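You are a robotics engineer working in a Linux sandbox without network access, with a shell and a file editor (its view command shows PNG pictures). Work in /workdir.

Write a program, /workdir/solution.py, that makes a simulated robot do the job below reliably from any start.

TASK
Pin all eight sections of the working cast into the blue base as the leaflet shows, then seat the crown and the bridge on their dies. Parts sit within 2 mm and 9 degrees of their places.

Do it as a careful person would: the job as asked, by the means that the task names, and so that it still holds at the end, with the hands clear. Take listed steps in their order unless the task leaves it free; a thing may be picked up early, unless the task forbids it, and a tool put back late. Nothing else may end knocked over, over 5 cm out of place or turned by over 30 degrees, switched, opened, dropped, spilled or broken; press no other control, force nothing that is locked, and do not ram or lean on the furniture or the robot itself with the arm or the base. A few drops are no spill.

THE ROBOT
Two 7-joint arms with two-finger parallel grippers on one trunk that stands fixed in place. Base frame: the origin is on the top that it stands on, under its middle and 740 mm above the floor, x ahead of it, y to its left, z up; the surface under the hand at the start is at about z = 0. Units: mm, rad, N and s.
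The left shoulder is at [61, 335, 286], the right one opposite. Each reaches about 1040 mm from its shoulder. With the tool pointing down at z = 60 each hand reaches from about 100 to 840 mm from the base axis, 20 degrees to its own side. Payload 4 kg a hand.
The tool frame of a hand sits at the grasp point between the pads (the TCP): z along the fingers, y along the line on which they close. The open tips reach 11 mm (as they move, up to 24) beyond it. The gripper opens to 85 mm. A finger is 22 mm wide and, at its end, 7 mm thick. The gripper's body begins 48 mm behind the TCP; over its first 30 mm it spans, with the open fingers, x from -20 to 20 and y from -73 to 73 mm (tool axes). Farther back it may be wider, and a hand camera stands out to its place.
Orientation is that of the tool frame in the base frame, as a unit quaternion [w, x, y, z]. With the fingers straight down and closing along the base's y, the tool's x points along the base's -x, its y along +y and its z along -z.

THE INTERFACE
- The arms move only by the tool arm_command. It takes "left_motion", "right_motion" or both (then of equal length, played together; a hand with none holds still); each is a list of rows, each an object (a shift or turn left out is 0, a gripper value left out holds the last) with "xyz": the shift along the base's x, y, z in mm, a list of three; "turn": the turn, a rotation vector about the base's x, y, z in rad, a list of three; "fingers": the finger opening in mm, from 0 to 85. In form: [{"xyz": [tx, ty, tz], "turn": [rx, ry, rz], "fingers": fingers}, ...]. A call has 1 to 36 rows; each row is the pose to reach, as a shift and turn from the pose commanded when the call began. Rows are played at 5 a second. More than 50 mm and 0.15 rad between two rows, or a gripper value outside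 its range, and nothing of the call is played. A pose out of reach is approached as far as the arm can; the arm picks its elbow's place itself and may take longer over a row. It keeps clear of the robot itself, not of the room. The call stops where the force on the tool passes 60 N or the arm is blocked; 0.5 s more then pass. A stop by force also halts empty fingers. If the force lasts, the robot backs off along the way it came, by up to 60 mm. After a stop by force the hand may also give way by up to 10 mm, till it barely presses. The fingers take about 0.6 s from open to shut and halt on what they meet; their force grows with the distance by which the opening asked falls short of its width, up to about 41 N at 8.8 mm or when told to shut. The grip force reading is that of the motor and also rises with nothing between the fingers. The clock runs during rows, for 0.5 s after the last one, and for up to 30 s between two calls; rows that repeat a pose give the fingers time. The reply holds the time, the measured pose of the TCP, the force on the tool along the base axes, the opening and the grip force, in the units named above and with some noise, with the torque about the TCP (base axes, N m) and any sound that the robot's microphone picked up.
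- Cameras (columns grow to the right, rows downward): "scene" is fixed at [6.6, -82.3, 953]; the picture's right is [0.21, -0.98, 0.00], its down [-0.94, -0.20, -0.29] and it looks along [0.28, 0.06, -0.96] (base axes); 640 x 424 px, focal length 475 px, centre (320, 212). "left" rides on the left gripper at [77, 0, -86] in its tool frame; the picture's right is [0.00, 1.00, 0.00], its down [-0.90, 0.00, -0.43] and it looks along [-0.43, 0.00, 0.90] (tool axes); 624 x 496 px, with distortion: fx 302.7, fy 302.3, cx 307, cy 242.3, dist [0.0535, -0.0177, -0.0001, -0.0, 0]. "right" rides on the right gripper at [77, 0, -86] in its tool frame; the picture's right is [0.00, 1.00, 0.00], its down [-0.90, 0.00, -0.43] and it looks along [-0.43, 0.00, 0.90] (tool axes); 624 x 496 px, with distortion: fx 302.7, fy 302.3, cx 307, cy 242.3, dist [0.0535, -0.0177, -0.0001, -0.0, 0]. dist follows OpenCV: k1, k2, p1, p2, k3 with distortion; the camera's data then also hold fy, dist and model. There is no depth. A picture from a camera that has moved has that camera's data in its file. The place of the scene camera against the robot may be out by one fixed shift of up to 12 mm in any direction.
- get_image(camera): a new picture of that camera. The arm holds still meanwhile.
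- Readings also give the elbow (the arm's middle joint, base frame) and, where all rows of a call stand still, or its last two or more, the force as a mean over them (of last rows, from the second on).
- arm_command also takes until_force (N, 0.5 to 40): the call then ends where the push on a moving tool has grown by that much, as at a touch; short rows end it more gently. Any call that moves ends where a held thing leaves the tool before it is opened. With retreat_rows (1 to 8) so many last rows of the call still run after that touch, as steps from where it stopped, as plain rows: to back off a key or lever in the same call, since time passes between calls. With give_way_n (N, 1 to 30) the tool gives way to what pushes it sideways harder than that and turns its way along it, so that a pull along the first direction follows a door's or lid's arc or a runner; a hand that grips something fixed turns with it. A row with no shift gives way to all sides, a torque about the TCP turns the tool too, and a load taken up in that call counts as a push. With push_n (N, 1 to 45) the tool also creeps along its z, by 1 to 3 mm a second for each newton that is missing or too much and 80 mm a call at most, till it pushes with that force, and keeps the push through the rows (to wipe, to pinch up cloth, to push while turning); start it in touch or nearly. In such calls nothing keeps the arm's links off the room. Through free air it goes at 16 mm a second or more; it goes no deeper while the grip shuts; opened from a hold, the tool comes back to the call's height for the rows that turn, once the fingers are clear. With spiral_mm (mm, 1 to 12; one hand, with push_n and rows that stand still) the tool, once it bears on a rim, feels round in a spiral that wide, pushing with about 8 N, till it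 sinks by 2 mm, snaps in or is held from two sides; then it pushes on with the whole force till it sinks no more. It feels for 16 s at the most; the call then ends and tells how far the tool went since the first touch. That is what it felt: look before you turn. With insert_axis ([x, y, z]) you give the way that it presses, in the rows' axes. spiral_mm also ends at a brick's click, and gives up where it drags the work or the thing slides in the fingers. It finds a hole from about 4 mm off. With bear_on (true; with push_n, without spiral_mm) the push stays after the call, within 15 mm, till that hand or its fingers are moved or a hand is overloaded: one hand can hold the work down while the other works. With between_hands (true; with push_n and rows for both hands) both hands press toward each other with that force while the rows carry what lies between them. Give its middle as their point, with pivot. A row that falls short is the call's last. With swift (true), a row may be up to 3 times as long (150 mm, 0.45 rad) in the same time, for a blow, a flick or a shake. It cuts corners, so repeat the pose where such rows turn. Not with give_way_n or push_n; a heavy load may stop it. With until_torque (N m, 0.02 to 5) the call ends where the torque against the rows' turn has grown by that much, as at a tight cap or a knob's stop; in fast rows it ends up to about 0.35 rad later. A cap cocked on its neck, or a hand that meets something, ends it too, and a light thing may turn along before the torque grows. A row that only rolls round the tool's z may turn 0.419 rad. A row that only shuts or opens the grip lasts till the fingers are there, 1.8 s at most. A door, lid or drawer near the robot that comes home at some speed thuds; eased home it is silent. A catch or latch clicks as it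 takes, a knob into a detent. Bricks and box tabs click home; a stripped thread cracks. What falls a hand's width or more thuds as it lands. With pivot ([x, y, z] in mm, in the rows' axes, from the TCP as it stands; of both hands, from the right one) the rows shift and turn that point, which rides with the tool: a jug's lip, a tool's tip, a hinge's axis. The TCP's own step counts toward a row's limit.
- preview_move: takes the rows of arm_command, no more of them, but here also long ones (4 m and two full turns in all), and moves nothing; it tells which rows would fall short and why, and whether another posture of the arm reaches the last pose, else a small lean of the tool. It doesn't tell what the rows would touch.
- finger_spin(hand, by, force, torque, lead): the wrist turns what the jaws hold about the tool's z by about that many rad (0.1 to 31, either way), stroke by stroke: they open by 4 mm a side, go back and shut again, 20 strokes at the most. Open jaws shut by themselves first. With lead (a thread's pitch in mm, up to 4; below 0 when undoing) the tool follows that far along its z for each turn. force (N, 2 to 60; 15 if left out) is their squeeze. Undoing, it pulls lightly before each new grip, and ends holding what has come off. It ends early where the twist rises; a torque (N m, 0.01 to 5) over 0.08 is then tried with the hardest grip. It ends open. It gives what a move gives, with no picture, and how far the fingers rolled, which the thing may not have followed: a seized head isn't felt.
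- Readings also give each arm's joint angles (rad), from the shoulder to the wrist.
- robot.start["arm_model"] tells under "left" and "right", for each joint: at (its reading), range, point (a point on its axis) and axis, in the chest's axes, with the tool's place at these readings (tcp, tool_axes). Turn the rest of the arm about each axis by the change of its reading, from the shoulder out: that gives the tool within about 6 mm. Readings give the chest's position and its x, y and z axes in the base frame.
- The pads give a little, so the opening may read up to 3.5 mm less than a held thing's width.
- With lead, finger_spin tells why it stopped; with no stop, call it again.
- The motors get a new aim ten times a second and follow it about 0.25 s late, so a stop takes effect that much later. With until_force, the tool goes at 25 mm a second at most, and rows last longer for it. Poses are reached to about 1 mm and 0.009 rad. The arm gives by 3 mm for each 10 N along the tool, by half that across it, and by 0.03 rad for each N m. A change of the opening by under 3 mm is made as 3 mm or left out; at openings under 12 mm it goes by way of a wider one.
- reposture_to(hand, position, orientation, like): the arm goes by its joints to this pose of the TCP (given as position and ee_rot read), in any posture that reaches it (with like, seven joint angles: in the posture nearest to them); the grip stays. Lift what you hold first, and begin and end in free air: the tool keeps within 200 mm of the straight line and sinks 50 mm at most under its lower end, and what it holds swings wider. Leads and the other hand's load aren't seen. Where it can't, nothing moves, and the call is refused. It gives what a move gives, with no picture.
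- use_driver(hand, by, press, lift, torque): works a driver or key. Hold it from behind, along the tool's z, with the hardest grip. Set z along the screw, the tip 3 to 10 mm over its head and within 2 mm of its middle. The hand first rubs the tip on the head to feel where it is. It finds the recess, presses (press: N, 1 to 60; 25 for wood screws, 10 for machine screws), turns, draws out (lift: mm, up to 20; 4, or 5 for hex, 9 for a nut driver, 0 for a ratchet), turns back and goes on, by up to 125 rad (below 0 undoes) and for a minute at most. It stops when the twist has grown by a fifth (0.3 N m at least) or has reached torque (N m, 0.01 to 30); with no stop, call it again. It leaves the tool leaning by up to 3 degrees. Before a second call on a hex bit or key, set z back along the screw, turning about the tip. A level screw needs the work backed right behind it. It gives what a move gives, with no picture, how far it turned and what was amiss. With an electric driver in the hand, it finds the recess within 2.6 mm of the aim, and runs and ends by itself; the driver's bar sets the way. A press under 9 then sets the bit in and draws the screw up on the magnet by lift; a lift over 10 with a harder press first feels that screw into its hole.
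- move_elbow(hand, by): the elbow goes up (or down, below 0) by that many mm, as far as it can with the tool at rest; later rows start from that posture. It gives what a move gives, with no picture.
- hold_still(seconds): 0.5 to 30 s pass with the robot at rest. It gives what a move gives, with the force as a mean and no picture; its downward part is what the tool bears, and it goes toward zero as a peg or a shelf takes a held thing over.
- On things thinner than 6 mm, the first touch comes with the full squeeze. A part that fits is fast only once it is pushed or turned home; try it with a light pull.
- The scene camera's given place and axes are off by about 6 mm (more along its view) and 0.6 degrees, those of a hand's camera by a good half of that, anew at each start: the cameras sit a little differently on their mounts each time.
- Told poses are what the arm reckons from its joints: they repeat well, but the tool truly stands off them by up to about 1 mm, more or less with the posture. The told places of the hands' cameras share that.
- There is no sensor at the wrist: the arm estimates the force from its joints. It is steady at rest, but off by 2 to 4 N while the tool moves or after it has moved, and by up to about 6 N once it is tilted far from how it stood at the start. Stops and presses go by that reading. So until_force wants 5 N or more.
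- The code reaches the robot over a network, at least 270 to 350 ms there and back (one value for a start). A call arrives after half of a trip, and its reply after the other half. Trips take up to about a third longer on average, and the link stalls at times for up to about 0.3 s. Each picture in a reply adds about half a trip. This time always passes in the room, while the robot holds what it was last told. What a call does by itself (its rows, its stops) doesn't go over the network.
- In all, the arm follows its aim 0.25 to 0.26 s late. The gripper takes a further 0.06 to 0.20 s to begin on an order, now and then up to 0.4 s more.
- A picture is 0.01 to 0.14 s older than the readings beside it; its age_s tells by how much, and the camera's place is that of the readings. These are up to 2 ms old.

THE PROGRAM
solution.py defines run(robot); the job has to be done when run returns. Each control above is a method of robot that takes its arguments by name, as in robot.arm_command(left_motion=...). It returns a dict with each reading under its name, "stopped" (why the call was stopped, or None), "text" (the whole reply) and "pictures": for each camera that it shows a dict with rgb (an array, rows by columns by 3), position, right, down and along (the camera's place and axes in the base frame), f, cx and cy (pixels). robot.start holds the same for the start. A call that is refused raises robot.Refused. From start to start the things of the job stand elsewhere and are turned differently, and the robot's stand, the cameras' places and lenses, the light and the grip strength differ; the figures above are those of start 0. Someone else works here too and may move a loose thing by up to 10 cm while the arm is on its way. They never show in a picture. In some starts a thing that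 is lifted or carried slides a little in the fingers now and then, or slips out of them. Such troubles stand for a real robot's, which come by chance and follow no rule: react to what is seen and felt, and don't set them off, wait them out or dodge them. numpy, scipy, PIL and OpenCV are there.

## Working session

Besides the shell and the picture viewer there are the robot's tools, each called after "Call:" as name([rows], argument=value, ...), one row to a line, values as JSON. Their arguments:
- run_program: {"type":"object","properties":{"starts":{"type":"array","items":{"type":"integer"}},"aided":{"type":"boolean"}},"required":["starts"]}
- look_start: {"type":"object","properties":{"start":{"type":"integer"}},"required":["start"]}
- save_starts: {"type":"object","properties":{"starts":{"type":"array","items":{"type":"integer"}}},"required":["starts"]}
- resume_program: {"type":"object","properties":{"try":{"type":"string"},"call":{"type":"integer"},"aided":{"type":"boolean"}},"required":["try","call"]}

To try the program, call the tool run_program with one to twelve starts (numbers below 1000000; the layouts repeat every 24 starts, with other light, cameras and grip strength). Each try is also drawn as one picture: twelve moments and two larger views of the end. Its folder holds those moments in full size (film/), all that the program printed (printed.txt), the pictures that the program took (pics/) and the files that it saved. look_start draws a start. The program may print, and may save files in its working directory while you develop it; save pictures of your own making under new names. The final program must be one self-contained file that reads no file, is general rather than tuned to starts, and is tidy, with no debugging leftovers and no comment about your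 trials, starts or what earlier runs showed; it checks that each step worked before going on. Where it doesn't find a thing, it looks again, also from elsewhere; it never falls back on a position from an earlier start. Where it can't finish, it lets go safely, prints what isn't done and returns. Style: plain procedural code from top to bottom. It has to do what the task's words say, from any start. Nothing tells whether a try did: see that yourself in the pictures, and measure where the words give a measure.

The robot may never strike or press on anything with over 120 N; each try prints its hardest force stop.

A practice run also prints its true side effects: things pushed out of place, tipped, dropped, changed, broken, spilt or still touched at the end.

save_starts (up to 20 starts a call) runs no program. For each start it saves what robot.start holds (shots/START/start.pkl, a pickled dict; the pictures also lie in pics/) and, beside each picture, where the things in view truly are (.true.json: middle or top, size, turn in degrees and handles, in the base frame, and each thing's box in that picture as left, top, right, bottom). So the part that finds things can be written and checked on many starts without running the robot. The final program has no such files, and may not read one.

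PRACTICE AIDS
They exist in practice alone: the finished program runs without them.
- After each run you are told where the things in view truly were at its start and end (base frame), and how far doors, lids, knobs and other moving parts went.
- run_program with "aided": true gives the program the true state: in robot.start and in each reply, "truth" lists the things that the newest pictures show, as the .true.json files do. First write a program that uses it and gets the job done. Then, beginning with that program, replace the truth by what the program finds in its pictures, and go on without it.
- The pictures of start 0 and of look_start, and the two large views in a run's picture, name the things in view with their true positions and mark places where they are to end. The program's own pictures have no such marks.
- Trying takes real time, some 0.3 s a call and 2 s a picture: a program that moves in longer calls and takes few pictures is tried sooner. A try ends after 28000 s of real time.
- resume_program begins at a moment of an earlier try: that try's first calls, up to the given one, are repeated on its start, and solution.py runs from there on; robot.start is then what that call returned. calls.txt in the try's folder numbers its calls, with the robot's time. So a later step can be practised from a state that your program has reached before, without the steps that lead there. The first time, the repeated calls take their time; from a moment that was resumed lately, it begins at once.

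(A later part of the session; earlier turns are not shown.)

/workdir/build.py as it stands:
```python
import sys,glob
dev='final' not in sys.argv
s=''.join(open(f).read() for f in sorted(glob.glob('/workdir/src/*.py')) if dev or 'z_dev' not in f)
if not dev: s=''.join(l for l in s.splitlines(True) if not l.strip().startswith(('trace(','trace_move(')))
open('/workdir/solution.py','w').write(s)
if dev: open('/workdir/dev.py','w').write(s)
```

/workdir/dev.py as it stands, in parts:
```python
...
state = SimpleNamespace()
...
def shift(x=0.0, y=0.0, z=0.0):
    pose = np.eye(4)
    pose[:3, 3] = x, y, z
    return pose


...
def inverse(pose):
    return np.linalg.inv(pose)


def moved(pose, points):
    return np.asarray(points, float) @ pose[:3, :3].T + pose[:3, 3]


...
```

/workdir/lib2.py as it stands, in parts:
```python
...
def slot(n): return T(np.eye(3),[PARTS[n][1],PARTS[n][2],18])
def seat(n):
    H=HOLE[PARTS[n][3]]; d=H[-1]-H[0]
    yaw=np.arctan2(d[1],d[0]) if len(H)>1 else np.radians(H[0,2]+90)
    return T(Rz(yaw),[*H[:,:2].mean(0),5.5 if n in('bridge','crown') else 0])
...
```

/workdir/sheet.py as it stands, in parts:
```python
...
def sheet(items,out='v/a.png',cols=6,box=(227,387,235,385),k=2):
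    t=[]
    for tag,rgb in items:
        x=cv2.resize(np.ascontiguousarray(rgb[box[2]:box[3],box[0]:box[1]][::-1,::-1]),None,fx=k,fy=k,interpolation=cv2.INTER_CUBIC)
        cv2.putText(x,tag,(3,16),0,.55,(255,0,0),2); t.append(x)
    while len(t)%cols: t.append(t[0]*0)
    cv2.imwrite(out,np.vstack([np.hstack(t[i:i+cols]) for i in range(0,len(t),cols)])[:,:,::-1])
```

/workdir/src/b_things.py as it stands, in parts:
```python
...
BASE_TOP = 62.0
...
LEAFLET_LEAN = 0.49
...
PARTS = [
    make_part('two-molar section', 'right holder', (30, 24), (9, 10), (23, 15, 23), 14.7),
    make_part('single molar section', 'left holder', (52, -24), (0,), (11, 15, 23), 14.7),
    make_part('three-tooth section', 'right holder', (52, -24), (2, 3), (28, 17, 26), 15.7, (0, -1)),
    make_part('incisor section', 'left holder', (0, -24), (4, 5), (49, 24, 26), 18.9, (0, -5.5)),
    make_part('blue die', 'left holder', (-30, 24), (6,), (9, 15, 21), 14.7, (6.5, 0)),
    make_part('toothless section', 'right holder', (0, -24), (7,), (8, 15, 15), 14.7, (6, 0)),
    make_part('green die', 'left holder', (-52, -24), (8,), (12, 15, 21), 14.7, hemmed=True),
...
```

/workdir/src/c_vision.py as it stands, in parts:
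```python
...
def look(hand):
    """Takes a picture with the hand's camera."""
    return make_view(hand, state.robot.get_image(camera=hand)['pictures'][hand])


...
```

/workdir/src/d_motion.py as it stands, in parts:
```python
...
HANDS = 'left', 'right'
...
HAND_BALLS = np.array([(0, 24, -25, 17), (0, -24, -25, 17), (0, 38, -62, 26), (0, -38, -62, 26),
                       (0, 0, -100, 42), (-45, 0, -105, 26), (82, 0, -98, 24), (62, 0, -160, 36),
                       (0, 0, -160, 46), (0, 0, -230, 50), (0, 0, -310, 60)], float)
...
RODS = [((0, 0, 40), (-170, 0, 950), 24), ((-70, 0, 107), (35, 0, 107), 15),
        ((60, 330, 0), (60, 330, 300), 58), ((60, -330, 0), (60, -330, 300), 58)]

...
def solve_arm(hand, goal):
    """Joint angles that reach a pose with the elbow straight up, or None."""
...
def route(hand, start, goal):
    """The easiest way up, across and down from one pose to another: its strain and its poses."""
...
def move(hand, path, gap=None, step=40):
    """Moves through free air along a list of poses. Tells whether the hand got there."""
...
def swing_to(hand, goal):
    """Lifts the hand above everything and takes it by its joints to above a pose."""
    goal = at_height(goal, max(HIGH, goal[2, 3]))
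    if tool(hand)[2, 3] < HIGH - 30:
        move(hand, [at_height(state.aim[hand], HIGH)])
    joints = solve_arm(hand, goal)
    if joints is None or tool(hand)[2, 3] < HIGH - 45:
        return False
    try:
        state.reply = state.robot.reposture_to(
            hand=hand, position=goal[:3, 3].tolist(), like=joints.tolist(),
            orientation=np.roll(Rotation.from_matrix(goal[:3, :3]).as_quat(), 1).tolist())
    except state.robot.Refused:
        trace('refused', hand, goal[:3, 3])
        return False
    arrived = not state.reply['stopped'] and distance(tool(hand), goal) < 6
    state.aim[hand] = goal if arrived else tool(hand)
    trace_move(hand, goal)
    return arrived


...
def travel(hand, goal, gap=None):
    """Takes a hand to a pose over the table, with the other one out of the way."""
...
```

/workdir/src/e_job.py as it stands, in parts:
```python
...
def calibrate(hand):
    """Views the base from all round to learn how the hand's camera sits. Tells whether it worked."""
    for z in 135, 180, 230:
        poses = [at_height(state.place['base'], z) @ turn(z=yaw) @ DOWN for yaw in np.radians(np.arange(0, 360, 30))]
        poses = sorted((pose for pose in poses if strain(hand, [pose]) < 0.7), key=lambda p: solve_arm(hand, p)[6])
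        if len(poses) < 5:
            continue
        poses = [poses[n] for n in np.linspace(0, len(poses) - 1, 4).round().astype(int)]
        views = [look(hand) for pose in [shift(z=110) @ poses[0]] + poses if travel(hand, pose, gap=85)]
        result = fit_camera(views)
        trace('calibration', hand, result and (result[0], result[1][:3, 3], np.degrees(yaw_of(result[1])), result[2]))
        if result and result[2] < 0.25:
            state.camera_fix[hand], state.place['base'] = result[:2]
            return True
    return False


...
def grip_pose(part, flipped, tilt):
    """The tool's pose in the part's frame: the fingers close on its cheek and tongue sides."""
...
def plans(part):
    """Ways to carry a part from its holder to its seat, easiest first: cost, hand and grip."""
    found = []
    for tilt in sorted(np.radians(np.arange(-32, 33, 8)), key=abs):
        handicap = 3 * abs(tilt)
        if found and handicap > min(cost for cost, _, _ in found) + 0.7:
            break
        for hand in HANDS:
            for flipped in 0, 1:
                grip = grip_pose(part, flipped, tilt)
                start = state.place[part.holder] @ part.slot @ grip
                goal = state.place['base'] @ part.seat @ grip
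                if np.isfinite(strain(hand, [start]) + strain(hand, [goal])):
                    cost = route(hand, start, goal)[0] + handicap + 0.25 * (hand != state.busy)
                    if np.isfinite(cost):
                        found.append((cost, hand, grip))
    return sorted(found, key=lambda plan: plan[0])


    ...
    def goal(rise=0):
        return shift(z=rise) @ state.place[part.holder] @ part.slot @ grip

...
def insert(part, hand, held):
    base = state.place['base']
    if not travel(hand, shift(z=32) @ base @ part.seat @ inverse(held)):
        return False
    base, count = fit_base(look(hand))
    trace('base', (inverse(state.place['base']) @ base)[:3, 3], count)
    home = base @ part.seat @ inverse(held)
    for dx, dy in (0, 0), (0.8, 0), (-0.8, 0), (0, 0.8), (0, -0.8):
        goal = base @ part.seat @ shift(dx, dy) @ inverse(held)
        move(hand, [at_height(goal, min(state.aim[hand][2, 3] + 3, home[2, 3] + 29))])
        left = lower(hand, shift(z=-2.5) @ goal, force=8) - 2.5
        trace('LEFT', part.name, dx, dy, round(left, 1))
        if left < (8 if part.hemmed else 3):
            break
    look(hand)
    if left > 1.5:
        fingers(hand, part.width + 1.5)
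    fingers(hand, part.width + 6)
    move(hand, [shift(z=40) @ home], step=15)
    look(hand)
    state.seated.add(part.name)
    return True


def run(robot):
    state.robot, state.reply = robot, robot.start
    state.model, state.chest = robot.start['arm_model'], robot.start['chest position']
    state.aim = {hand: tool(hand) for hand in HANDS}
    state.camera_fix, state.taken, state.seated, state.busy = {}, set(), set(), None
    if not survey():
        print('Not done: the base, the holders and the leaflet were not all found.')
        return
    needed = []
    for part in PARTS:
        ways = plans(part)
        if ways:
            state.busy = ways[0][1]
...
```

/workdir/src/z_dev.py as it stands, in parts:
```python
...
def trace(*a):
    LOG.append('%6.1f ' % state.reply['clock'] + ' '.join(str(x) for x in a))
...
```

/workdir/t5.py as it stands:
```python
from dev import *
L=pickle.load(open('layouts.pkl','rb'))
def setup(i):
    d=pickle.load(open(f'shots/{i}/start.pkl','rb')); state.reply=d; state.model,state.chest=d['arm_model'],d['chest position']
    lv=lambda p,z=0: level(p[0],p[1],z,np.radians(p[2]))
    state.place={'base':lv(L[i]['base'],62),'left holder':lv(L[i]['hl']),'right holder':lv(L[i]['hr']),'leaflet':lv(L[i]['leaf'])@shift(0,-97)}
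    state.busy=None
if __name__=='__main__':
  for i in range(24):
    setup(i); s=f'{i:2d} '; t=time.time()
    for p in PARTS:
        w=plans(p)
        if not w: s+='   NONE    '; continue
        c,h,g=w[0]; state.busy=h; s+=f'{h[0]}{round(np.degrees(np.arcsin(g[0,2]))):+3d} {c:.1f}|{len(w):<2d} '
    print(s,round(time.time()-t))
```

```bash
cd /workdir && cat > t6.py <<'E'
from t5 import *
def why(hand,pose):
    balls, radii = moved(pose, HAND_BALLS[:, :3]), HAND_BALLS[:, 3]
    gaps = [balls[:, 2] - 44]
    on_leaflet = moved(inverse(state.place['leaflet']), balls)
    gaps.append(np.max([on_leaflet @ (0, -np.cos(LEAFLET_LEAN), np.sin(LEAFLET_LEAN)), np.abs(on_leaflet[:, 0]) - 210, balls[:, 2] - 255], 0) - 15)
    gaps.append(np.maximum(np.linalg.norm(balls[:, :2] - state.place['base'][:2, 3], axis=1) - 55, balls[:, 2] - BASE_TOP - 22))
    for one, other, radius in RODS:
        rod = np.subtract(other, one)
        nearest = one + np.clip((balls - one) @ rod / (rod @ rod), 0, 1)[:, None] * rod
        gaps.append(np.linalg.norm(balls - nearest, axis=1) - radius)
    g=np.array(gaps)-radii; a,b=np.unravel_index(g.argmin(),g.shape)
    j=solve_arm(hand,pose)
    return f"{['floor','leaf','stand','mast','brk','colL','colR'][a]}/b{b} {g.min():.0f} j="+('None' if j is None else str(j.round(2)))
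for i,n in (3,2),(3,5),(9,8),(11,7),(19,7),(17,1),(12,7),(21,3),(16,1):
    setup(i); p=PARTS[n]; print('==',i,p.name,(state.place[p.holder]@p.slot)[:2,3].round())
    for hand in HANDS:
        for f in 0,1:
            g=grip_pose(p,f,0); s=state.place[p.holder]@p.slot@g; e=state.place['base']@p.seat@g
            if solve_arm(hand,e) is None: continue
            print(hand,f,'S',why(hand,s),'| G',why(hand,e))
E
python t6.py; python - <<'E'
import json,glob
for i in range(24):
    t=json.load(open(f'/workdir/shots/{i}/pics/000_scene.true.json'))
    if isinstance(t,dict): t=t.get('things',t)
    print(i,[(x['name'][:14],[round(v) for v in x.get('centre',x.get('top',[0]))],[round(v) for v in x.get('size',[0])]) for x in t if not any(k in x['name'] for k in('section','die holder','tipped','bridge','crown','leaflet','base'))])
E
```

```text
== 3 three-tooth section [ 145. -409.]
left 0 S colR/b7 -3 j=None | G stand/b0 12 j=[ 1.32  0.65  0.    1.72  0.    0.78 -1.86]
left 1 S colR/b2 5 j=None | G stand/b0 12 j=[1.32 0.65 0.   1.72 0.   0.78 1.28]
right 0 S colR/b7 -3 j=[-0.77  0.5   0.    2.92 -0.   -0.27  2.25] | G stand/b0 12 j=[ 1.04  0.28  0.    2.49  0.    0.37 -0.51]
right 1 S colR/b2 5 j=[-0.77  0.5   0.    2.92 -0.   -0.27 -0.89] | G stand/b0 12 j=[1.04 0.28 0.   2.49 0.   0.37 2.63]
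== 3 toothless section [ 150. -357.]
left 0 S colR/b3 -25 j=[ 1.44  1.22  0.    0.61  0.    1.32 -2.92] | G stand/b0 12 j=[1.32 0.74 0.   1.51 0.   0.89 2.12]
left 1 S colR/b2 -25 j=[1.44 1.22 0.   0.61 0.   1.32 0.22] | G stand/b0 12 j=[ 1.32  0.74  0.    1.51  0.    0.89 -1.02]
right 0 S colR/b3 -25 j=None | G stand/b0 12 j=[0.84 0.23 0.   2.59 0.   0.32 2.  ]
right 1 S colR/b2 -25 j=None | G stand/b0 12 j=[ 0.84  0.23  0.    2.59  0.    0.32 -1.14]
== 9 bridge [ 165. -357.]
left 0 S colR/b3 -11 j=[ 1.42  1.19  0.    0.63  0.    1.32 -3.04] | G stand/b0 27 j=[1.25 0.85 0.   1.21 0.   1.08 2.19]
left 1 S colR/b2 -11 j=[1.42 1.19 0.   0.63 0.   1.32 0.1 ] | G stand/b0 27 j=[ 1.25  0.85  0.    1.21  0.    1.08 -0.95]
right 0 S colR/b3 -11 j=[-0.27  0.41  0.    2.92  0.   -0.19  1.89] | G stand/b0 27 j=[ 0.47  0.19  0.    2.52 -0.    0.43  2.37]
right 1 S colR/b2 -11 j=[-0.27  0.41  0.    2.92  0.   -0.19 -1.25] | G stand/b0 27 j=[ 0.47  0.19  0.    2.52 -0.    0.43 -0.77]
== 11 red die [ 246. -377.]
left 0 S floor/b0 8 j=None | G stand/b0 12 j=[ 1.24  0.71  0.    1.59  0.    0.85 -2.18]
left 1 S floor/b0 8 j=None | G stand/b0 12 j=[1.24 0.71 0.   1.59 0.   0.85 0.96]
right 0 S floor/b0 8 j=[-0.26  0.44  0.    2.66  0.    0.04 -3.08] | G stand/b0 12 j=[0.83 0.3  0.   2.46 0.   0.39 0.11]
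right 1 S floor/b0 8 j=[-0.26  0.44  0.    2.66  0.    0.04  0.06] | G stand/b0 12 j=[ 0.83  0.3   0.    2.46  0.    0.39 -3.03]
== 19 red die [ 186. -167.]
left 0 S stand/b0 -7 j=[1.32 0.79 0.   1.6  0.   0.75 2.87] | G stand/b0 12 j=[ 1.14  0.6   0.    1.83  0.    0.72 -1.29]
left 1 S stand/b1 -7 j=[ 1.32  0.79  0.    1.6   0.    0.75 -0.27] | G stand/b0 12 j=[1.14 0.6  0.   1.83 0.   0.72 1.85]
right 0 S stand/b0 -7 j=[ 0.91  0.44  0.    2.62 -0.    0.09  1.19] | G stand/b0 12 j=[ 0.94  0.4   0.    2.24 -0.    0.5  -0.79]
right 1 S stand/b1 -7 j=[ 0.91  0.44  0.    2.62 -0.    0.09 -1.96] | G stand/b0 12 j=[ 0.94  0.4   0.    2.24 -0.    0.5   2.35]
== 17 single molar section [107.  -2.]
left 0 S brk/b3 -7 j=[ 1.43  0.55  0.    2.21 -0.    0.38 -2.96] | G stand/b0 12 j=[ 1.09  0.61  0.    1.8  -0.    0.73 -1.13]
left 1 S brk/b2 -7 j=[ 1.43  0.55  0.    2.21 -0.    0.38  0.18] | G stand/b0 12 j=[ 1.09  0.61  0.    1.8  -0.    0.73  2.01]
right 0 S brk/b3 -7 j=[1.42 0.54 0.   2.23 0.   0.37 0.11] | G stand/b0 12 j=[ 0.9   0.42  0.    2.19  0.    0.53 -0.86]
right 1 S brk/b2 -7 j=[ 1.42  0.54  0.    2.23  0.    0.37 -3.03] | G stand/b0 12 j=[0.9  0.42 0.   2.19 0.   0.53 2.28]
== 12 red die [ 252. -284.]
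left 0 S stand/b2 -4 j=[1.27 1.04 0.   1.   0.   1.09 2.03] | G stand/b0 12 j=[ 1.24  0.71  0.    1.58  0.    0.85 -2.17]
left 1 S stand/b3 -4 j=[ 1.27  1.04  0.    1.    0.    1.09 -1.11] | G stand/b0 12 j=[1.24 0.71 0.   1.58 0.   0.85 0.97]
right 0 S stand/b2 -4 j=[0.23 0.44 0.   2.64 0.   0.06 2.75] | G stand/b0 12 j=[0.81 0.3  0.   2.45 0.   0.39 0.13]
right 1 S stand/b3 -4 j=[ 0.23  0.44  0.    2.64  0.    0.06 -0.39] | G stand/b0 12 j=[ 0.81  0.3   0.    2.45  0.    0.39 -3.01]
== 21 incisor section [106.  -7.]
left 0 S brk/b3 -13 j=[ 1.45  0.55  0.    2.2  -0.    0.39 -2.89] | G stand/b0 12 j=[ 1.29  0.79  0.    1.41  0.    0.94 -3.  ]
left 1 S brk/b2 -13 j=[ 1.45  0.55  0.    2.2  -0.    0.39  0.25] | G stand/b0 12 j=[1.29 0.79 0.   1.41 0.   0.94 0.14]
right 0 S brk/b3 -13 j=[ 1.44  0.54  0.    2.24 -0.    0.36  0.01] | G stand/b0 12 j=[ 0.69  0.24  0.    2.58 -0.    0.33  1.03]
right 1 S brk/b2 -13 j=[ 1.44  0.54  0.    2.24 -0.    0.36 -3.13] | G stand/b0 12 j=[ 0.69  0.24  0.    2.58 -0.    0.33 -2.11]
== 16 single molar section [ 119. -244.]
left 0 S colR/b3 -7 j=[1.47 0.9  0.   1.34 0.   0.91 2.91] | G stand/b0 12 j=[ 1.22  0.7   0.    1.6   0.    0.84 -2.07]
left 1 S colR/b7 -10 j=[ 1.47  0.9   0.    1.34  0.    0.91 -0.23] | G stand/b0 12 j=[1.22 0.7  0.   1.6  0.   0.84 1.07]
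right 0 S colR/b3 -7 j=[ 0.96  0.53  0.    2.96 -0.   -0.36  0.94] | G stand/b0 12 j=[ 0.82  0.31  0.    2.43 -0.    0.4   0.03]
right 1 S colR/b7 -10 j=[ 0.96  0.53  0.    2.96 -0.   -0.36 -2.2 ] | G stand/b0 12 j=[ 0.82  0.31  0.    2.43 -0.    0.4  -3.11]
0 [('die hardener b', [562, -440, 55], [48, 46, 110])]
1 [('die hardener b', [562, -140, 55], [48, 46, 110])]
2 [('die hardener b', [562, -540, 55], [48, 46, 110]), ('dowel pins box', [542, -670, 25], [100, 80, 50])]
3 [('dowel pins box', [492, -620, 25], [100, 80, 50]), ('die hardener b', [512, -490, 55], [48, 46, 110])]
4 [('die hardener b', [708, -197, 55], [48, 46, 110])]
5 [('die hardener b', [708, -197, 55], [48, 46, 110])]
6 [('die hardener b', [562, -440, 55], [48, 46, 110]), ('dowel pins box', [542, -570, 25], [100, 80, 50])]
7 [('die hardener b', [709, -197, 55], [48, 46, 110])]
8 [('die hardener b', [562, -540, 55], [48, 46, 110]), ('dowel pins box', [542, -670, 25], [100, 80, 50])]
9 [('die hardener b', [562, -540, 55], [48, 46, 110]), ('dowel pins box', [542, -670, 25], [100, 80, 50])]
10 [('die hardener b', [562, -540, 55], [48, 46, 110]), ('dowel pins box', [542, -670, 25], [100, 80, 50])]
11 [('die hardener b', [709, -197, 55], [48, 46, 110])]
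12 [('die hardener b', [709, -197, 55], [48, 46, 110])]
13 [('die hardener b', [562, -540, 55], [48, 46, 110]), ('dowel pins box', [542, -670, 25], [100, 80, 50])]
14 [('die hardener b', [512, -490, 55], [48, 46, 110]), ('dowel pins box', [492, -620, 25], [100, 80, 50])]
15 [('die hardener b', [562, -540, 55], [48, 46, 110]), ('dowel pins box', [542, -670, 25], [100, 80, 50])]
16 [('die hardener b', [709, -197, 55], [48, 46, 110])]
17 [('die hardener b', [562, -440, 55], [48, 46, 110]), ('dowel pins box', [542, -570, 25], [100, 80, 50])]
18 [('die hardener b', [562, -140, 55], [48, 46, 110]), ('dowel pins box', [542, -270, 25], [100, 80, 50])]
19 [('dowel pins box', [542, -570, 25], [100, 80, 50]), ('die hardener b', [562, -440, 55], [48, 46, 110])]
20 [('die hardener b', [562, -140, 55], [48, 46, 110])]
21 [('die hardener b', [562, -540, 55], [48, 46, 110]), ('dowel pins box', [542, -670, 25], [100, 80, 50])]
22 [('die hardener b', [562, -140, 55], [48, 46, 110])]
23 [('die hardener b', [708, -197, 55], [48, 46, 110]), ('dowel pins box', [786, -303, 25], [100, 80, 50])]
```

```bash
cd /workdir && python build.py && python -c "import dev"
```

```text
(no output)
```

Call:
run_program(starts=[0], aided=true)

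```text
start 0: the program ran to its end; ended at 556 s after 293 calls; force stops 0; side effects: none; picture: runs/014_start0/film.png
truly, at the start (base frame, mm): green-tipped die middle [195.0, 184.0, 23.0], turned -97.0 degrees; incisor section middle [186.0, 132.0, 26.0], turned -97.0 degrees; single molar section middle [183.0, 80.0, 24.0], turned -97.0 degrees; blue-tipped die middle [240.0, 156.0, 23.0], turned -97.0 degrees; zirconia bridge middle [246.0, -199.0, 32.0], turned -80.0 degrees; toothless section middle [254.0, -249.0, 20.0], turned -80.0 degrees; three-tooth section middle [263.0, -300.0, 26.0], turned -80.0 degrees; red-tipped die middle [296.0, -211.0, 23.0], turned -80.0 degrees; two-molar section middle [306.0, -270.0, 24.0], turned -80.0 degrees; leaflet middle [489.0, -43.0, 133.0], turned -87.0 degrees; die holder middle [278.0, -245.0, 17.0], turned -80.0 degrees; die holder middle [213.0, 129.0, 17.0], turned -97.0 degrees; die hardener bottle middle [562.0, -440.0, 55.0], turned -96.0 degrees
truly, at the end (base frame, mm): green-tipped die middle [252.0, -130.0, 67.0], turned -11.0 degrees; incisor section middle [221.0, -104.0, 70.0], turned -83.0 degrees; single molar section middle [263.0, -69.0, 68.0], turned -177.0 degrees; blue-tipped die middle [234.0, -124.0, 67.0], turned -29.0 degrees; metal crown middle [252.0, -70.0, 82.0], turned -170.0 degrees; zirconia bridge middle [244.0, -127.0, 82.0], turned -21.0 degrees; toothless section middle [242.0, -128.0, 64.0], turned -18.0 degrees; three-tooth section middle [295.0, -234.0, 30.0], turned 107.0 degrees; red-tipped die middle [252.0, -70.0, 67.0], turned -170.0 degrees; two-molar section middle [269.0, -132.0, 68.0], turned -4.0 degrees; leaflet middle [489.0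, -43.0, 133.0], turned -87.0 degrees; die holder middle [279.0, -245.0, 17.0], turned -80.0 degrees; die holder middle [212.0, 129.0, 17.0], turned -96.0 degrees; dowel pins box middle [542.0, -570.0, 25.0], turned -87.0 degrees
```

```bash
cd /workdir && grep -v ' mv \| pic ' runs/014_start0/log.txt | cut -c1-260; grep -A60 '===== three' runs/014_start0/log.txt | cut -c1-200 | head -50
```

```text
  15.5 survey {'base': (0.66, array([254., -98.]), -89), 'leaflet': (0.81, array([398., -45.]), -90), 'right holder': (0.71, array([ 276., -244.]), -79), 'left holder': (0.67, array([212., 130.]), -96)}
  42.8 preview right hand would fall short: row 7, 8 (row 7: joint 6, 7 at its end (1 is at the shoulder); short by 2.0 mm and 0.454 rad; another posture of the arm reaches the last pose)
  60.8 preview ok
  64.1 preview ok
  68.9 preview ok
  74.6 preview ok
  79.5 calibration right (array([-0.29, -2.19,  1.28, -0.  , -0.  , -0.  ]), array([253.32, -99.94,  62.  ]), np.float64(-89.84552502000471), np.float64(0.06755670188204022))
  96.8 refused left [253.32 -99.94 380.  ]
 106.0 preview ok
 110.8 preview ok
 116.4 preview ok
 121.3 calibration left (array([ 0.75,  0.76,  2.11,  0.  , -0.  , -0.  ]), array([ 253.99, -100.32,   62.01]), np.float64(-90.09801347403321), np.float64(0.06727419345953933))
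 121.3 ===== two-molar section
 121.3 plan 0.34 left [ 1. -0.  0.] [ 0.    0.   25.97]
 121.3 preview ok
 128.8 holder [1.87 1.62 0.06] -0.7 0.98
 128.8 preview ok
 133.1 holder [-0.31  0.2   0.1 ] 0.03 0.83
 140.9 preview ok
 146.2 base [-0.05 -0.08 -0.11] 4
 152.3 LEFT two-molar section 0 0 0.3
 156.8 ===== single molar section
 156.8 plan 0.34 left [ 1. -0.  0.] [ 0.    0.   25.97]
 156.8 preview ok
 163.2 holder [ 0.9   2.07 -0.04] -0.85 1.0
 163.2 preview ok
 167.6 holder [-0.35  0.29  0.04] 0.04 0.96
 175.5 preview ok
 180.3 base [ 0.14 -0.03 -0.08] 11
 186.5 LEFT single molar section 0 0 -0.1
 190.2 ===== three-tooth section
 190.2 plan 0.32 left [ 1. -0.  0.] [ 0.   -1.   25.95]
 190.2 preview ok
 196.7 holder [0.56 0.15 0.04] 0.1 1.0
 196.7 preview ok
 201.1 holder [-0.46  0.01  0.06] -0.03 0.99
 209.0 preview ok
 221.0 base [ 0.03 -0.01  0.01] 9
 227.1 LEFT three-tooth section 0 0 -2.0
 230.7 ===== incisor section
 230.7 plan 0.59 right [-1.  0.  0.] [ 0.   -5.5  25.86]
 256.6 holder [-0.3  -0.36  0.35] 0.37 0.82
 256.6 preview ok
 260.6 holder [-0.07 -0.73  0.17] 0.03 0.67
 268.8 preview ok
 273.5 base [-0.47 -0.8   0.04] 2
 279.7 LEFT incisor section 0 0 -0.1
 283.6 ===== blue die
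 283.6 plan 0.29 right [-1.  0.  0.] [ 6.5   0.   25.97]
 283.6 preview ok
 288.4 holder [ 0.73 -0.55  0.27] -0.02 1.0
 288.4 preview ok
 292.6 holder [ 0.16 -0.13  0.12] -0.04 1.0
 300.6 preview ok
 305.5 base [-0.58 -0.85 -0.04] 1
 310.0 LEFT blue die 0 0 15.2
 314.6 LEFT blue die 0.8 0 0.4
 318.1 ===== toothless section
 318.1 plan 0.56 left [ 1. -0.  0.] [ 6.    0.   25.97]
 334.7 plan 0.94 left [ 0.99 -0.    0.14] [ 5.56  0.   26.77]
 345.3 holder [ 0.49 -0.23  0.16] 0.09 0.98
 345.3 preview ok
 349.5 holder [-0.11  0.17  0.14] 0.01 0.99
 357.6 preview ok
 362.0 base [-0.  0.  0.] 0
 366.8 LEFT toothless section 0 0 16.7
 370.0 LEFT toothless section 0.8 0 16.9
 373.2 LEFT toothless section -0.8 0 16.9
 376.5 LEFT toothless section 0 0.8 16.5
 379.5 LEFT toothless section 0 -0.8 17.9
 384.6 ===== green die
 384.6 plan 0.51 right [-1.  0.  0.] [ 0.    0.   25.97]
 405.8 holder [-0.16  0.35  0.18] 0.06 1.0
 405.8 preview ok
 409.5 holder [ 0.26 -0.27  0.01] -0.16 0.98
 417.4 preview ok
 422.6 base [-0.54 -0.84  0.13] 2
 427.2 LEFT green die 0 0 16.6
 431.3 LEFT green die 0.8 0 7.0
 436.6 ===== red die
 436.6 plan 0.29 right [-1.  0.  0.] [ 0.    0.   25.97]
 436.6 preview ok
 442.1 holder [-0.48  0.06  0.04] 0.23 1.0
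 442.1 preview ok
 446.4 holder [-0.3  -0.12  0.1 ] -0.03 1.0
 454.4 preview ok
 460.2 base [-0.  0.  0.] 0
 464.9 LEFT red die 0 0 15.4
 468.8 LEFT red die 0.8 0 7.6
 473.9 ===== bridge
 473.9 plan 0.25 left [ 1. -0.  0.] [ 0.  0. 41.]
 494.1 holder [0.72 0.38 0.12] -0.22 1.0
 494.1 preview ok
 497.9 holder [-0.15 -0.24  0.18] -0.0 0.98
 505.9 preview ok
 510.6 base [-0.  0.  0.] 0
 516.5 LEFT bridge 0 0 1.2
 520.7 ===== crown
 520.7 plan 0.0 left [ 1. -0.  0.] [ 0.  0. 41.]
 520.7 preview ok
 525.5 holder [ 0.86  0.4  -0.17] -0.16 1.0
 525.5 preview ok
 529.9 holder [-0.78 -0.01  0.04] 0.01 1.0
 538.1 preview ok
 543.1 base [-0.19  0.08  0.01] 1
 549.5 LEFT crown 0 0 1.5
 555.4 cpu 27
 190.2 ===== three-tooth section
 190.2 plan 0.32 left [ 1. -0.  0.] [ 0.   -1.   25.95]
 190.2 preview ok
 196.7     mv l [ 262.7 -300.1  143.9] [-0.1  0.1 -0.2] F [0.4, 1.2, 0.1] gap 70.3 0.0  
 196.7     pic 27
 196.7 holder [0.56 0.15 0.04] 0.1 1.0
 196.7 preview ok
 199.6     mv l [ 263.5 -301.1  144.6] [ 0.3 -0.3  0.4] F [1.1, 0.5, 0.8] gap 24.4 0.0  
 201.1     mv l [ 262.9 -300.3   79.4] [-0.3  0.5 -0.8] F [0.2, -0.2, 0.7] gap 24.4 0.0  
 201.1     pic 28
 201.1 holder [-0.46  0.01  0.06] -0.03 0.99
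 204.1     mv l [ 263.3 -300.    44.4] [0.2 0.3 0.2] F [0.7, -0.1, 1.1] gap 24.4 0.0  
 205.4     mv l [ 263.2 -300.2   44.7] [0.1 0.1 0.5] F [0.8, -0.4, 0.9] gap 17.6 0.1  
 206.7     mv l [ 263.2 -300.2   44.5] [0.1 0.1 0.3] F [0.9, -0.4, 1.0] gap 16.0 19.3  
 206.7     pic 29
 209.0     mv l [ 262.5 -300.3   61.2] [-0.6 -0.   1. ] F [0.6, -1.3, -0.4] gap 16.0 19.2  
 209.0     pic 30
 209.0 preview ok
 212.2     mv l [ 251.9 -205.3  146. ] [  17.3 -129.3   25.8] F [0.9, -0.8, 0.6] gap 12.4 0.2 stopped in row 8 (left hand): the held thing left the tool; the commanded pose is now the measured one ['h
 214.5     mv l [ 251.2 -204.9  379.8] [-0.7  0.4 -0.2] F [0.7, -1.1, 0.4] gap 12.4 0.0  
 218.5     mv l [234.5 -76.3 380.6] [-0.1 -0.3  0.6] F [0.5, -0.8, -0.3] gap 12.4 0.0  
 221.0     mv l [234.4 -75.3 119.8] [-0.2  0.7 -0.4] F [1.7, -0.2, 0.9] gap 12.4 0.0  
 221.0     pic 31
 221.0 base [ 0.03 -0.01  0.01] 9
 223.0     mv l [234.8 -76.4 117. ] [ 0.2 -0.4 -0.2] F [1.7, -0.2, 1.3] gap 12.4 0.1  
 227.1     mv l [234.9 -76.   86.2] [0.3 0.  0.5] F [0.8, -0.8, 2.5] gap 12.4 0.1  
 227.1 LEFT three-tooth section 0 0 -2.0
 227.1     pic 32
 228.9     mv l [234.8 -75.9  86. ] [0.2 0.1 0.3] F [0.9, -0.7, 0.9] gap 21.2 0.0  
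 230.7     mv l [234.5 -75.7 128.6] [-0.1  0.3  0.4] F [0.5, 0.5, -1.3] gap 21.2 0.2  
 230.7     pic 33
 230.7 ===== incisor section
 230.7 plan 0.59 right [-1.  0.  0.] [ 0.   -5.5  25.86]
 235.0     mv l [234.2 -75.6 379.7] [-0.4  0.3 -0.3] F [1.2, -0.3, -1.2] gap 21.2 0.0  
 246.4     mv l [279.6 659.8 379.9] [-0.4 -0.2 -0.1] F [1.7, -1.2, -0.3] gap 21.2 0.1  
 254.3     mv r [185.  132.6 379.8] [ 0.5 -0.1 -0.2] F [-0.3, 0.5, -0.8] gap 85.3 0.0  
 256.6     mv r [184.4 132.9 143.5] [-0.1  0.2 -0.4] F [-0.2, 0.3, -2.0] gap 69.9 0.0  
 256.6     pic 34
 256.6 holder [-0.3  -0.36  0.35] 0.37 0.82
 256.6 preview ok
 259.0     mv r [184.5 132.7 144.8] [ 0.3 -0.2  0.6] F [-0.2, 0.4, -2.1] gap 27.9 0.0  
 260.6     mv r [184.1 133.   80. ] [-0.1  0.1 -0.2] F [-1.7, 0.5, -2.4] gap 27.9 0.1  
 260.6     pic 35
 260.6 holder [-0.07 -0.73  0.17] 0.03 0.67
 263.7     mv r [184.1 133.5  44.5] [0.7 0.5 0.1] F [-1.0, 0.7, -0.7] gap 27.9 0.0  
 265.0     mv r [183.8 133.4  44.7] [0.4 0.4 0.3] F [-0.9, 0.7, -0.7] gap 21.2 0.0  
 266.5     mv r [183.9 133.4  44.6] [0.5 0.4 0.2] F [0.3, 1.9, -0.8] gap 18.9 18.2  
 266.5     pic 36
 268.8     mv r [183.5 133.6  60.4] [0.1 0.6 0. ] F [-0.6, 0.4, -1.9] gap 18.9 18.9  
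 268.8     pic 37
```

View /workdir/runs/014_start0/film.png

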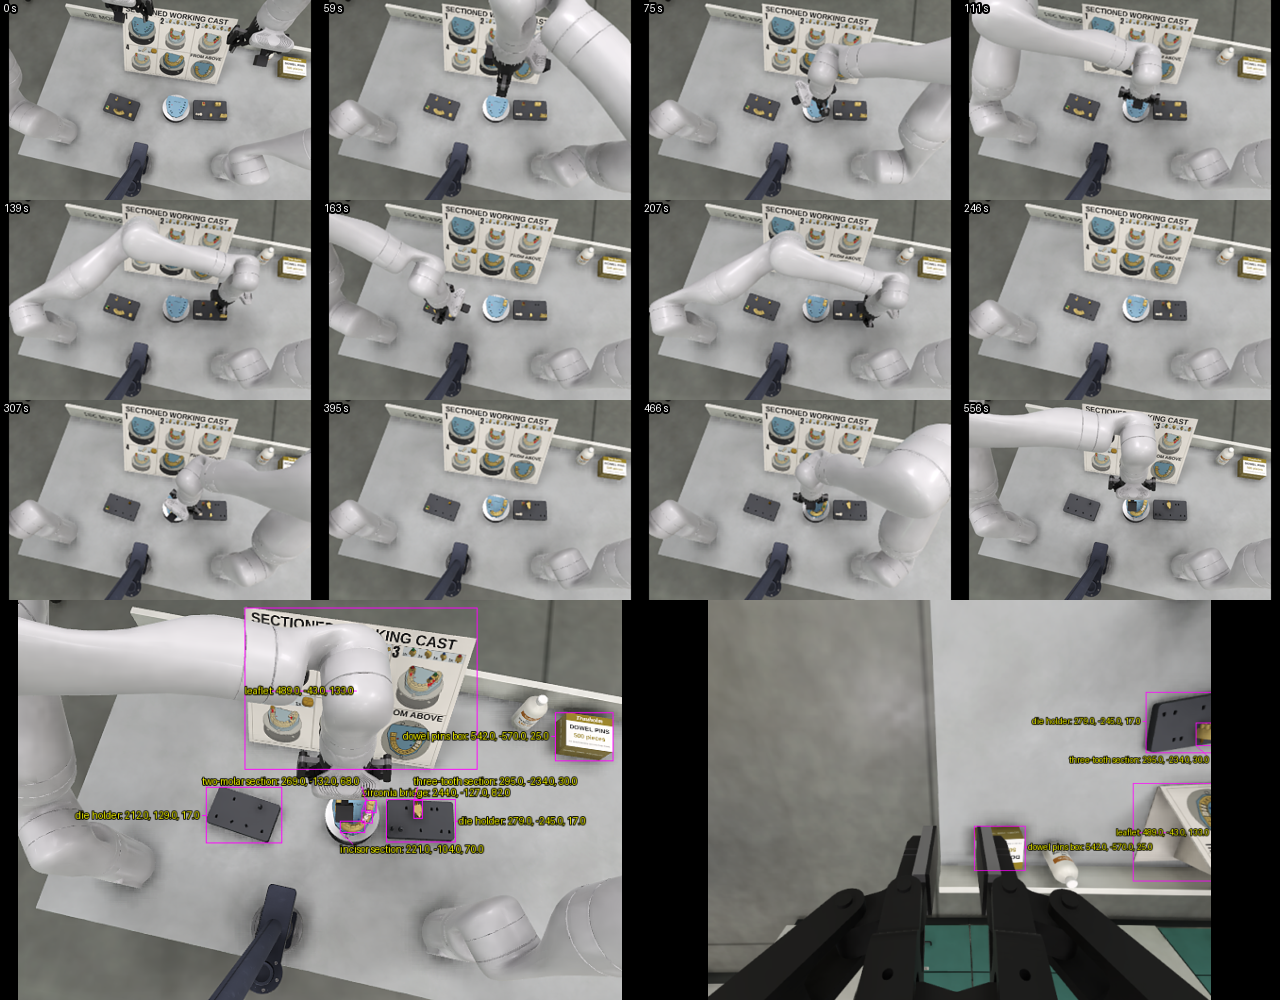

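```bash
cd /workdir && cat sheet.py; cat runs/014_start0/printed.txt; sed -n 85,100p runs/014_start0/calls.txt | cut -c1-400; grep 'left the tool' runs/014_start0/log.txt; python - <<'E'
import pickle
from sheet import sheet
S=pickle.load(open('runs/014_start0/shots.pkl','rb'))
sheet([(str(i),S[i]['picture']['rgb']) for i in (28,29,30,31)],'v/a.png',2)
for i in (28,29,30,31,34):
    print(i,[t for t in S[i]['truth'] if 'three' in t['name']])
E
```

```text
import pickle,cv2,numpy as np,sys
def sheet(items,out='v/a.png',cols=6,box=(227,387,235,385),k=2):
    t=[]
    for tag,rgb in items:
        x=cv2.resize(np.ascontiguousarray(rgb[box[2]:box[3],box[0]:box[1]][::-1,::-1]),None,fx=k,fy=k,interpolation=cv2.INTER_CUBIC)
        cv2.putText(x,tag,(3,16),0,.55,(255,0,0),2); t.append(x)
    while len(t)%cols: t.append(t[0]*0)
    cv2.imwrite(out,np.vstack([np.hstack(t[i:i+cols]) for i in range(0,len(t),cols)])[:,:,::-1])
85 190.2 s arm_command
86 190.5 s get_image
87 191.7 s preview_move
88 196.7 s arm_command
89 197.1 s get_image
90 197.9 s preview_move
91 199.6 s arm_command
92 201.1 s arm_command
93 201.4 s get_image
94 204.1 s arm_command
95 205.4 s arm_command
96 206.7 s arm_command
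97 207.2 s get_image
98 209.0 s arm_command
99 209.4 s get_image
100 209.9 s preview_move
 212.2     mv l [ 251.9 -205.3  146. ] [  17.3 -129.3   25.8] F [0.9, -0.8, 0.6] gap 12.4 0.2 stopped in row 8 (left hand): the held thing left the tool; the commanded pose is now the measured one ['heard: thud']
28 [{'name': 'three-tooth section', 'centre': [263.0, -300.0, 26.0], 'size': [28.0, 16.0, 37.0], 'yaw': -80.0, 'tilt': 0, 'foot_top_z': [7.0, 44.0]}]
29 [{'name': 'three-tooth section', 'centre': [263.0, -300.0, 26.0], 'size': [28.0, 16.0, 37.0], 'yaw': -79.0, 'tilt': 0, 'foot_top_z': [7.0, 44.0]}]
30 [{'name': 'three-tooth section', 'centre': [263.0, -301.0, 42.0], 'size': [28.0, 16.0, 37.0], 'yaw': -79.0, 'tilt': 0, 'foot_top_z': [23.0, 60.0]}]
31 [{'name': 'three-tooth section', 'centre': [294.0, -234.0, 30.0], 'size': [28.0, 16.0, 37.0], 'yaw': 108.0, 'tilt': 90, 'foot_top_z': [15.0, 46.0]}]
34 [{'name': 'three-tooth section', 'centre': [294.0, -234.0, 30.0], 'size': [28.0, 16.0, 37.0], 'yaw': 108.0, 'tilt': 90, 'foot_top_z': [15.0, 46.0]}]
```

View /workdir/v/a.png

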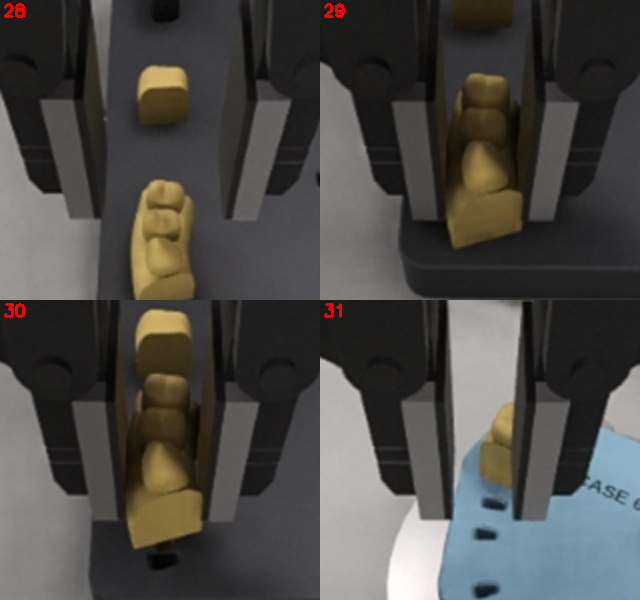

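```bash
cd /workdir && sed -n 100,106p runs/014_start0/calls.txt; ls runs/014_start0/pics | sed -n 50,80p
```

```text
100 209.9 s preview_move
101 212.2 s arm_command
102 214.5 s arm_command
103 218.5 s reposture_to
104 221.0 s arm_command
105 221.5 s get_image
106 223.0 s arm_command
090_left.png
095_left.json
095_left.png
097_left.json
097_left.png
100_left.json
100_left.png
104_left.json
104_left.png
107_left.json
107_left.png
111_left.json
111_left.png
115_left.json
115_left.png
119_left.json
119_left.png
122_left.json
122_left.png
129_left.json
129_left.png
132_left.json
132_left.png
136_left.json
136_left.png
142_right.json
142_right.png
147_right.json
147_right.png
151_right.json
151_right.png
```

```bash
cd /workdir && python - <<'E'
import re
def sub(f,a,b):
    s=open(f).read(); assert a in s,(f,a); open(f,'w').write(s.replace(a,b))
sub('src/b_things.py',"14.7, (6, 0))","14.7, (4.3, 0))")
sub('src/e_job.py',"0.25 * (hand != state.busy)","0.6 * (hand != state.busy)")
sub('src/e_job.py',"state.camera_fix[hand], state.place['base'] = result[:2]","state.camera_fix[hand], state.place['base'] = result[:2]\n            state.base[hand] = result[1]")
sub('src/e_job.py',"    state.camera_fix, state.taken","    state.base = {}\n    state.camera_fix, state.taken")
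sub('src/e_job.py',"""    base = state.place['base']
    if not travel(hand, shift(z=32) @ base @ part.seat @ inverse(held)):
        return False
""","""    base = state.place['base'] = state.base[hand]
    path = route(hand, state.aim[hand], shift(z=32) @ base @ part.seat @ inverse(held))[1]
    if not move(hand, path):
        trace('LOST', part.name, state.reply['text'])
        look(hand)
        return False
""")
sub('src/d_motion.py',"""    except state.robot.Refused:
        trace('refused', hand, goal[:3, 3])""","""    except state.robot.Refused as why:
        trace('refused', hand, goal[:3, 3], why)""")
sub('src/d_motion.py',"((60, 330, 0), (60, 330, 300), 58), ((60, -330, 0), (60, -330, 300), 58)","((60, 330, 0), (60, 330, 300), 50), ((60, -330, 0), (60, -330, 300), 50)")
sub('src/d_motion.py',"axis=1) - 55,\n                           balls[:, 2] - BASE_TOP - 22))","axis=1) - 48,\n                           balls[:, 2] - BASE_TOP - 22))")
E
python build.py
```

```text
(no output)
```

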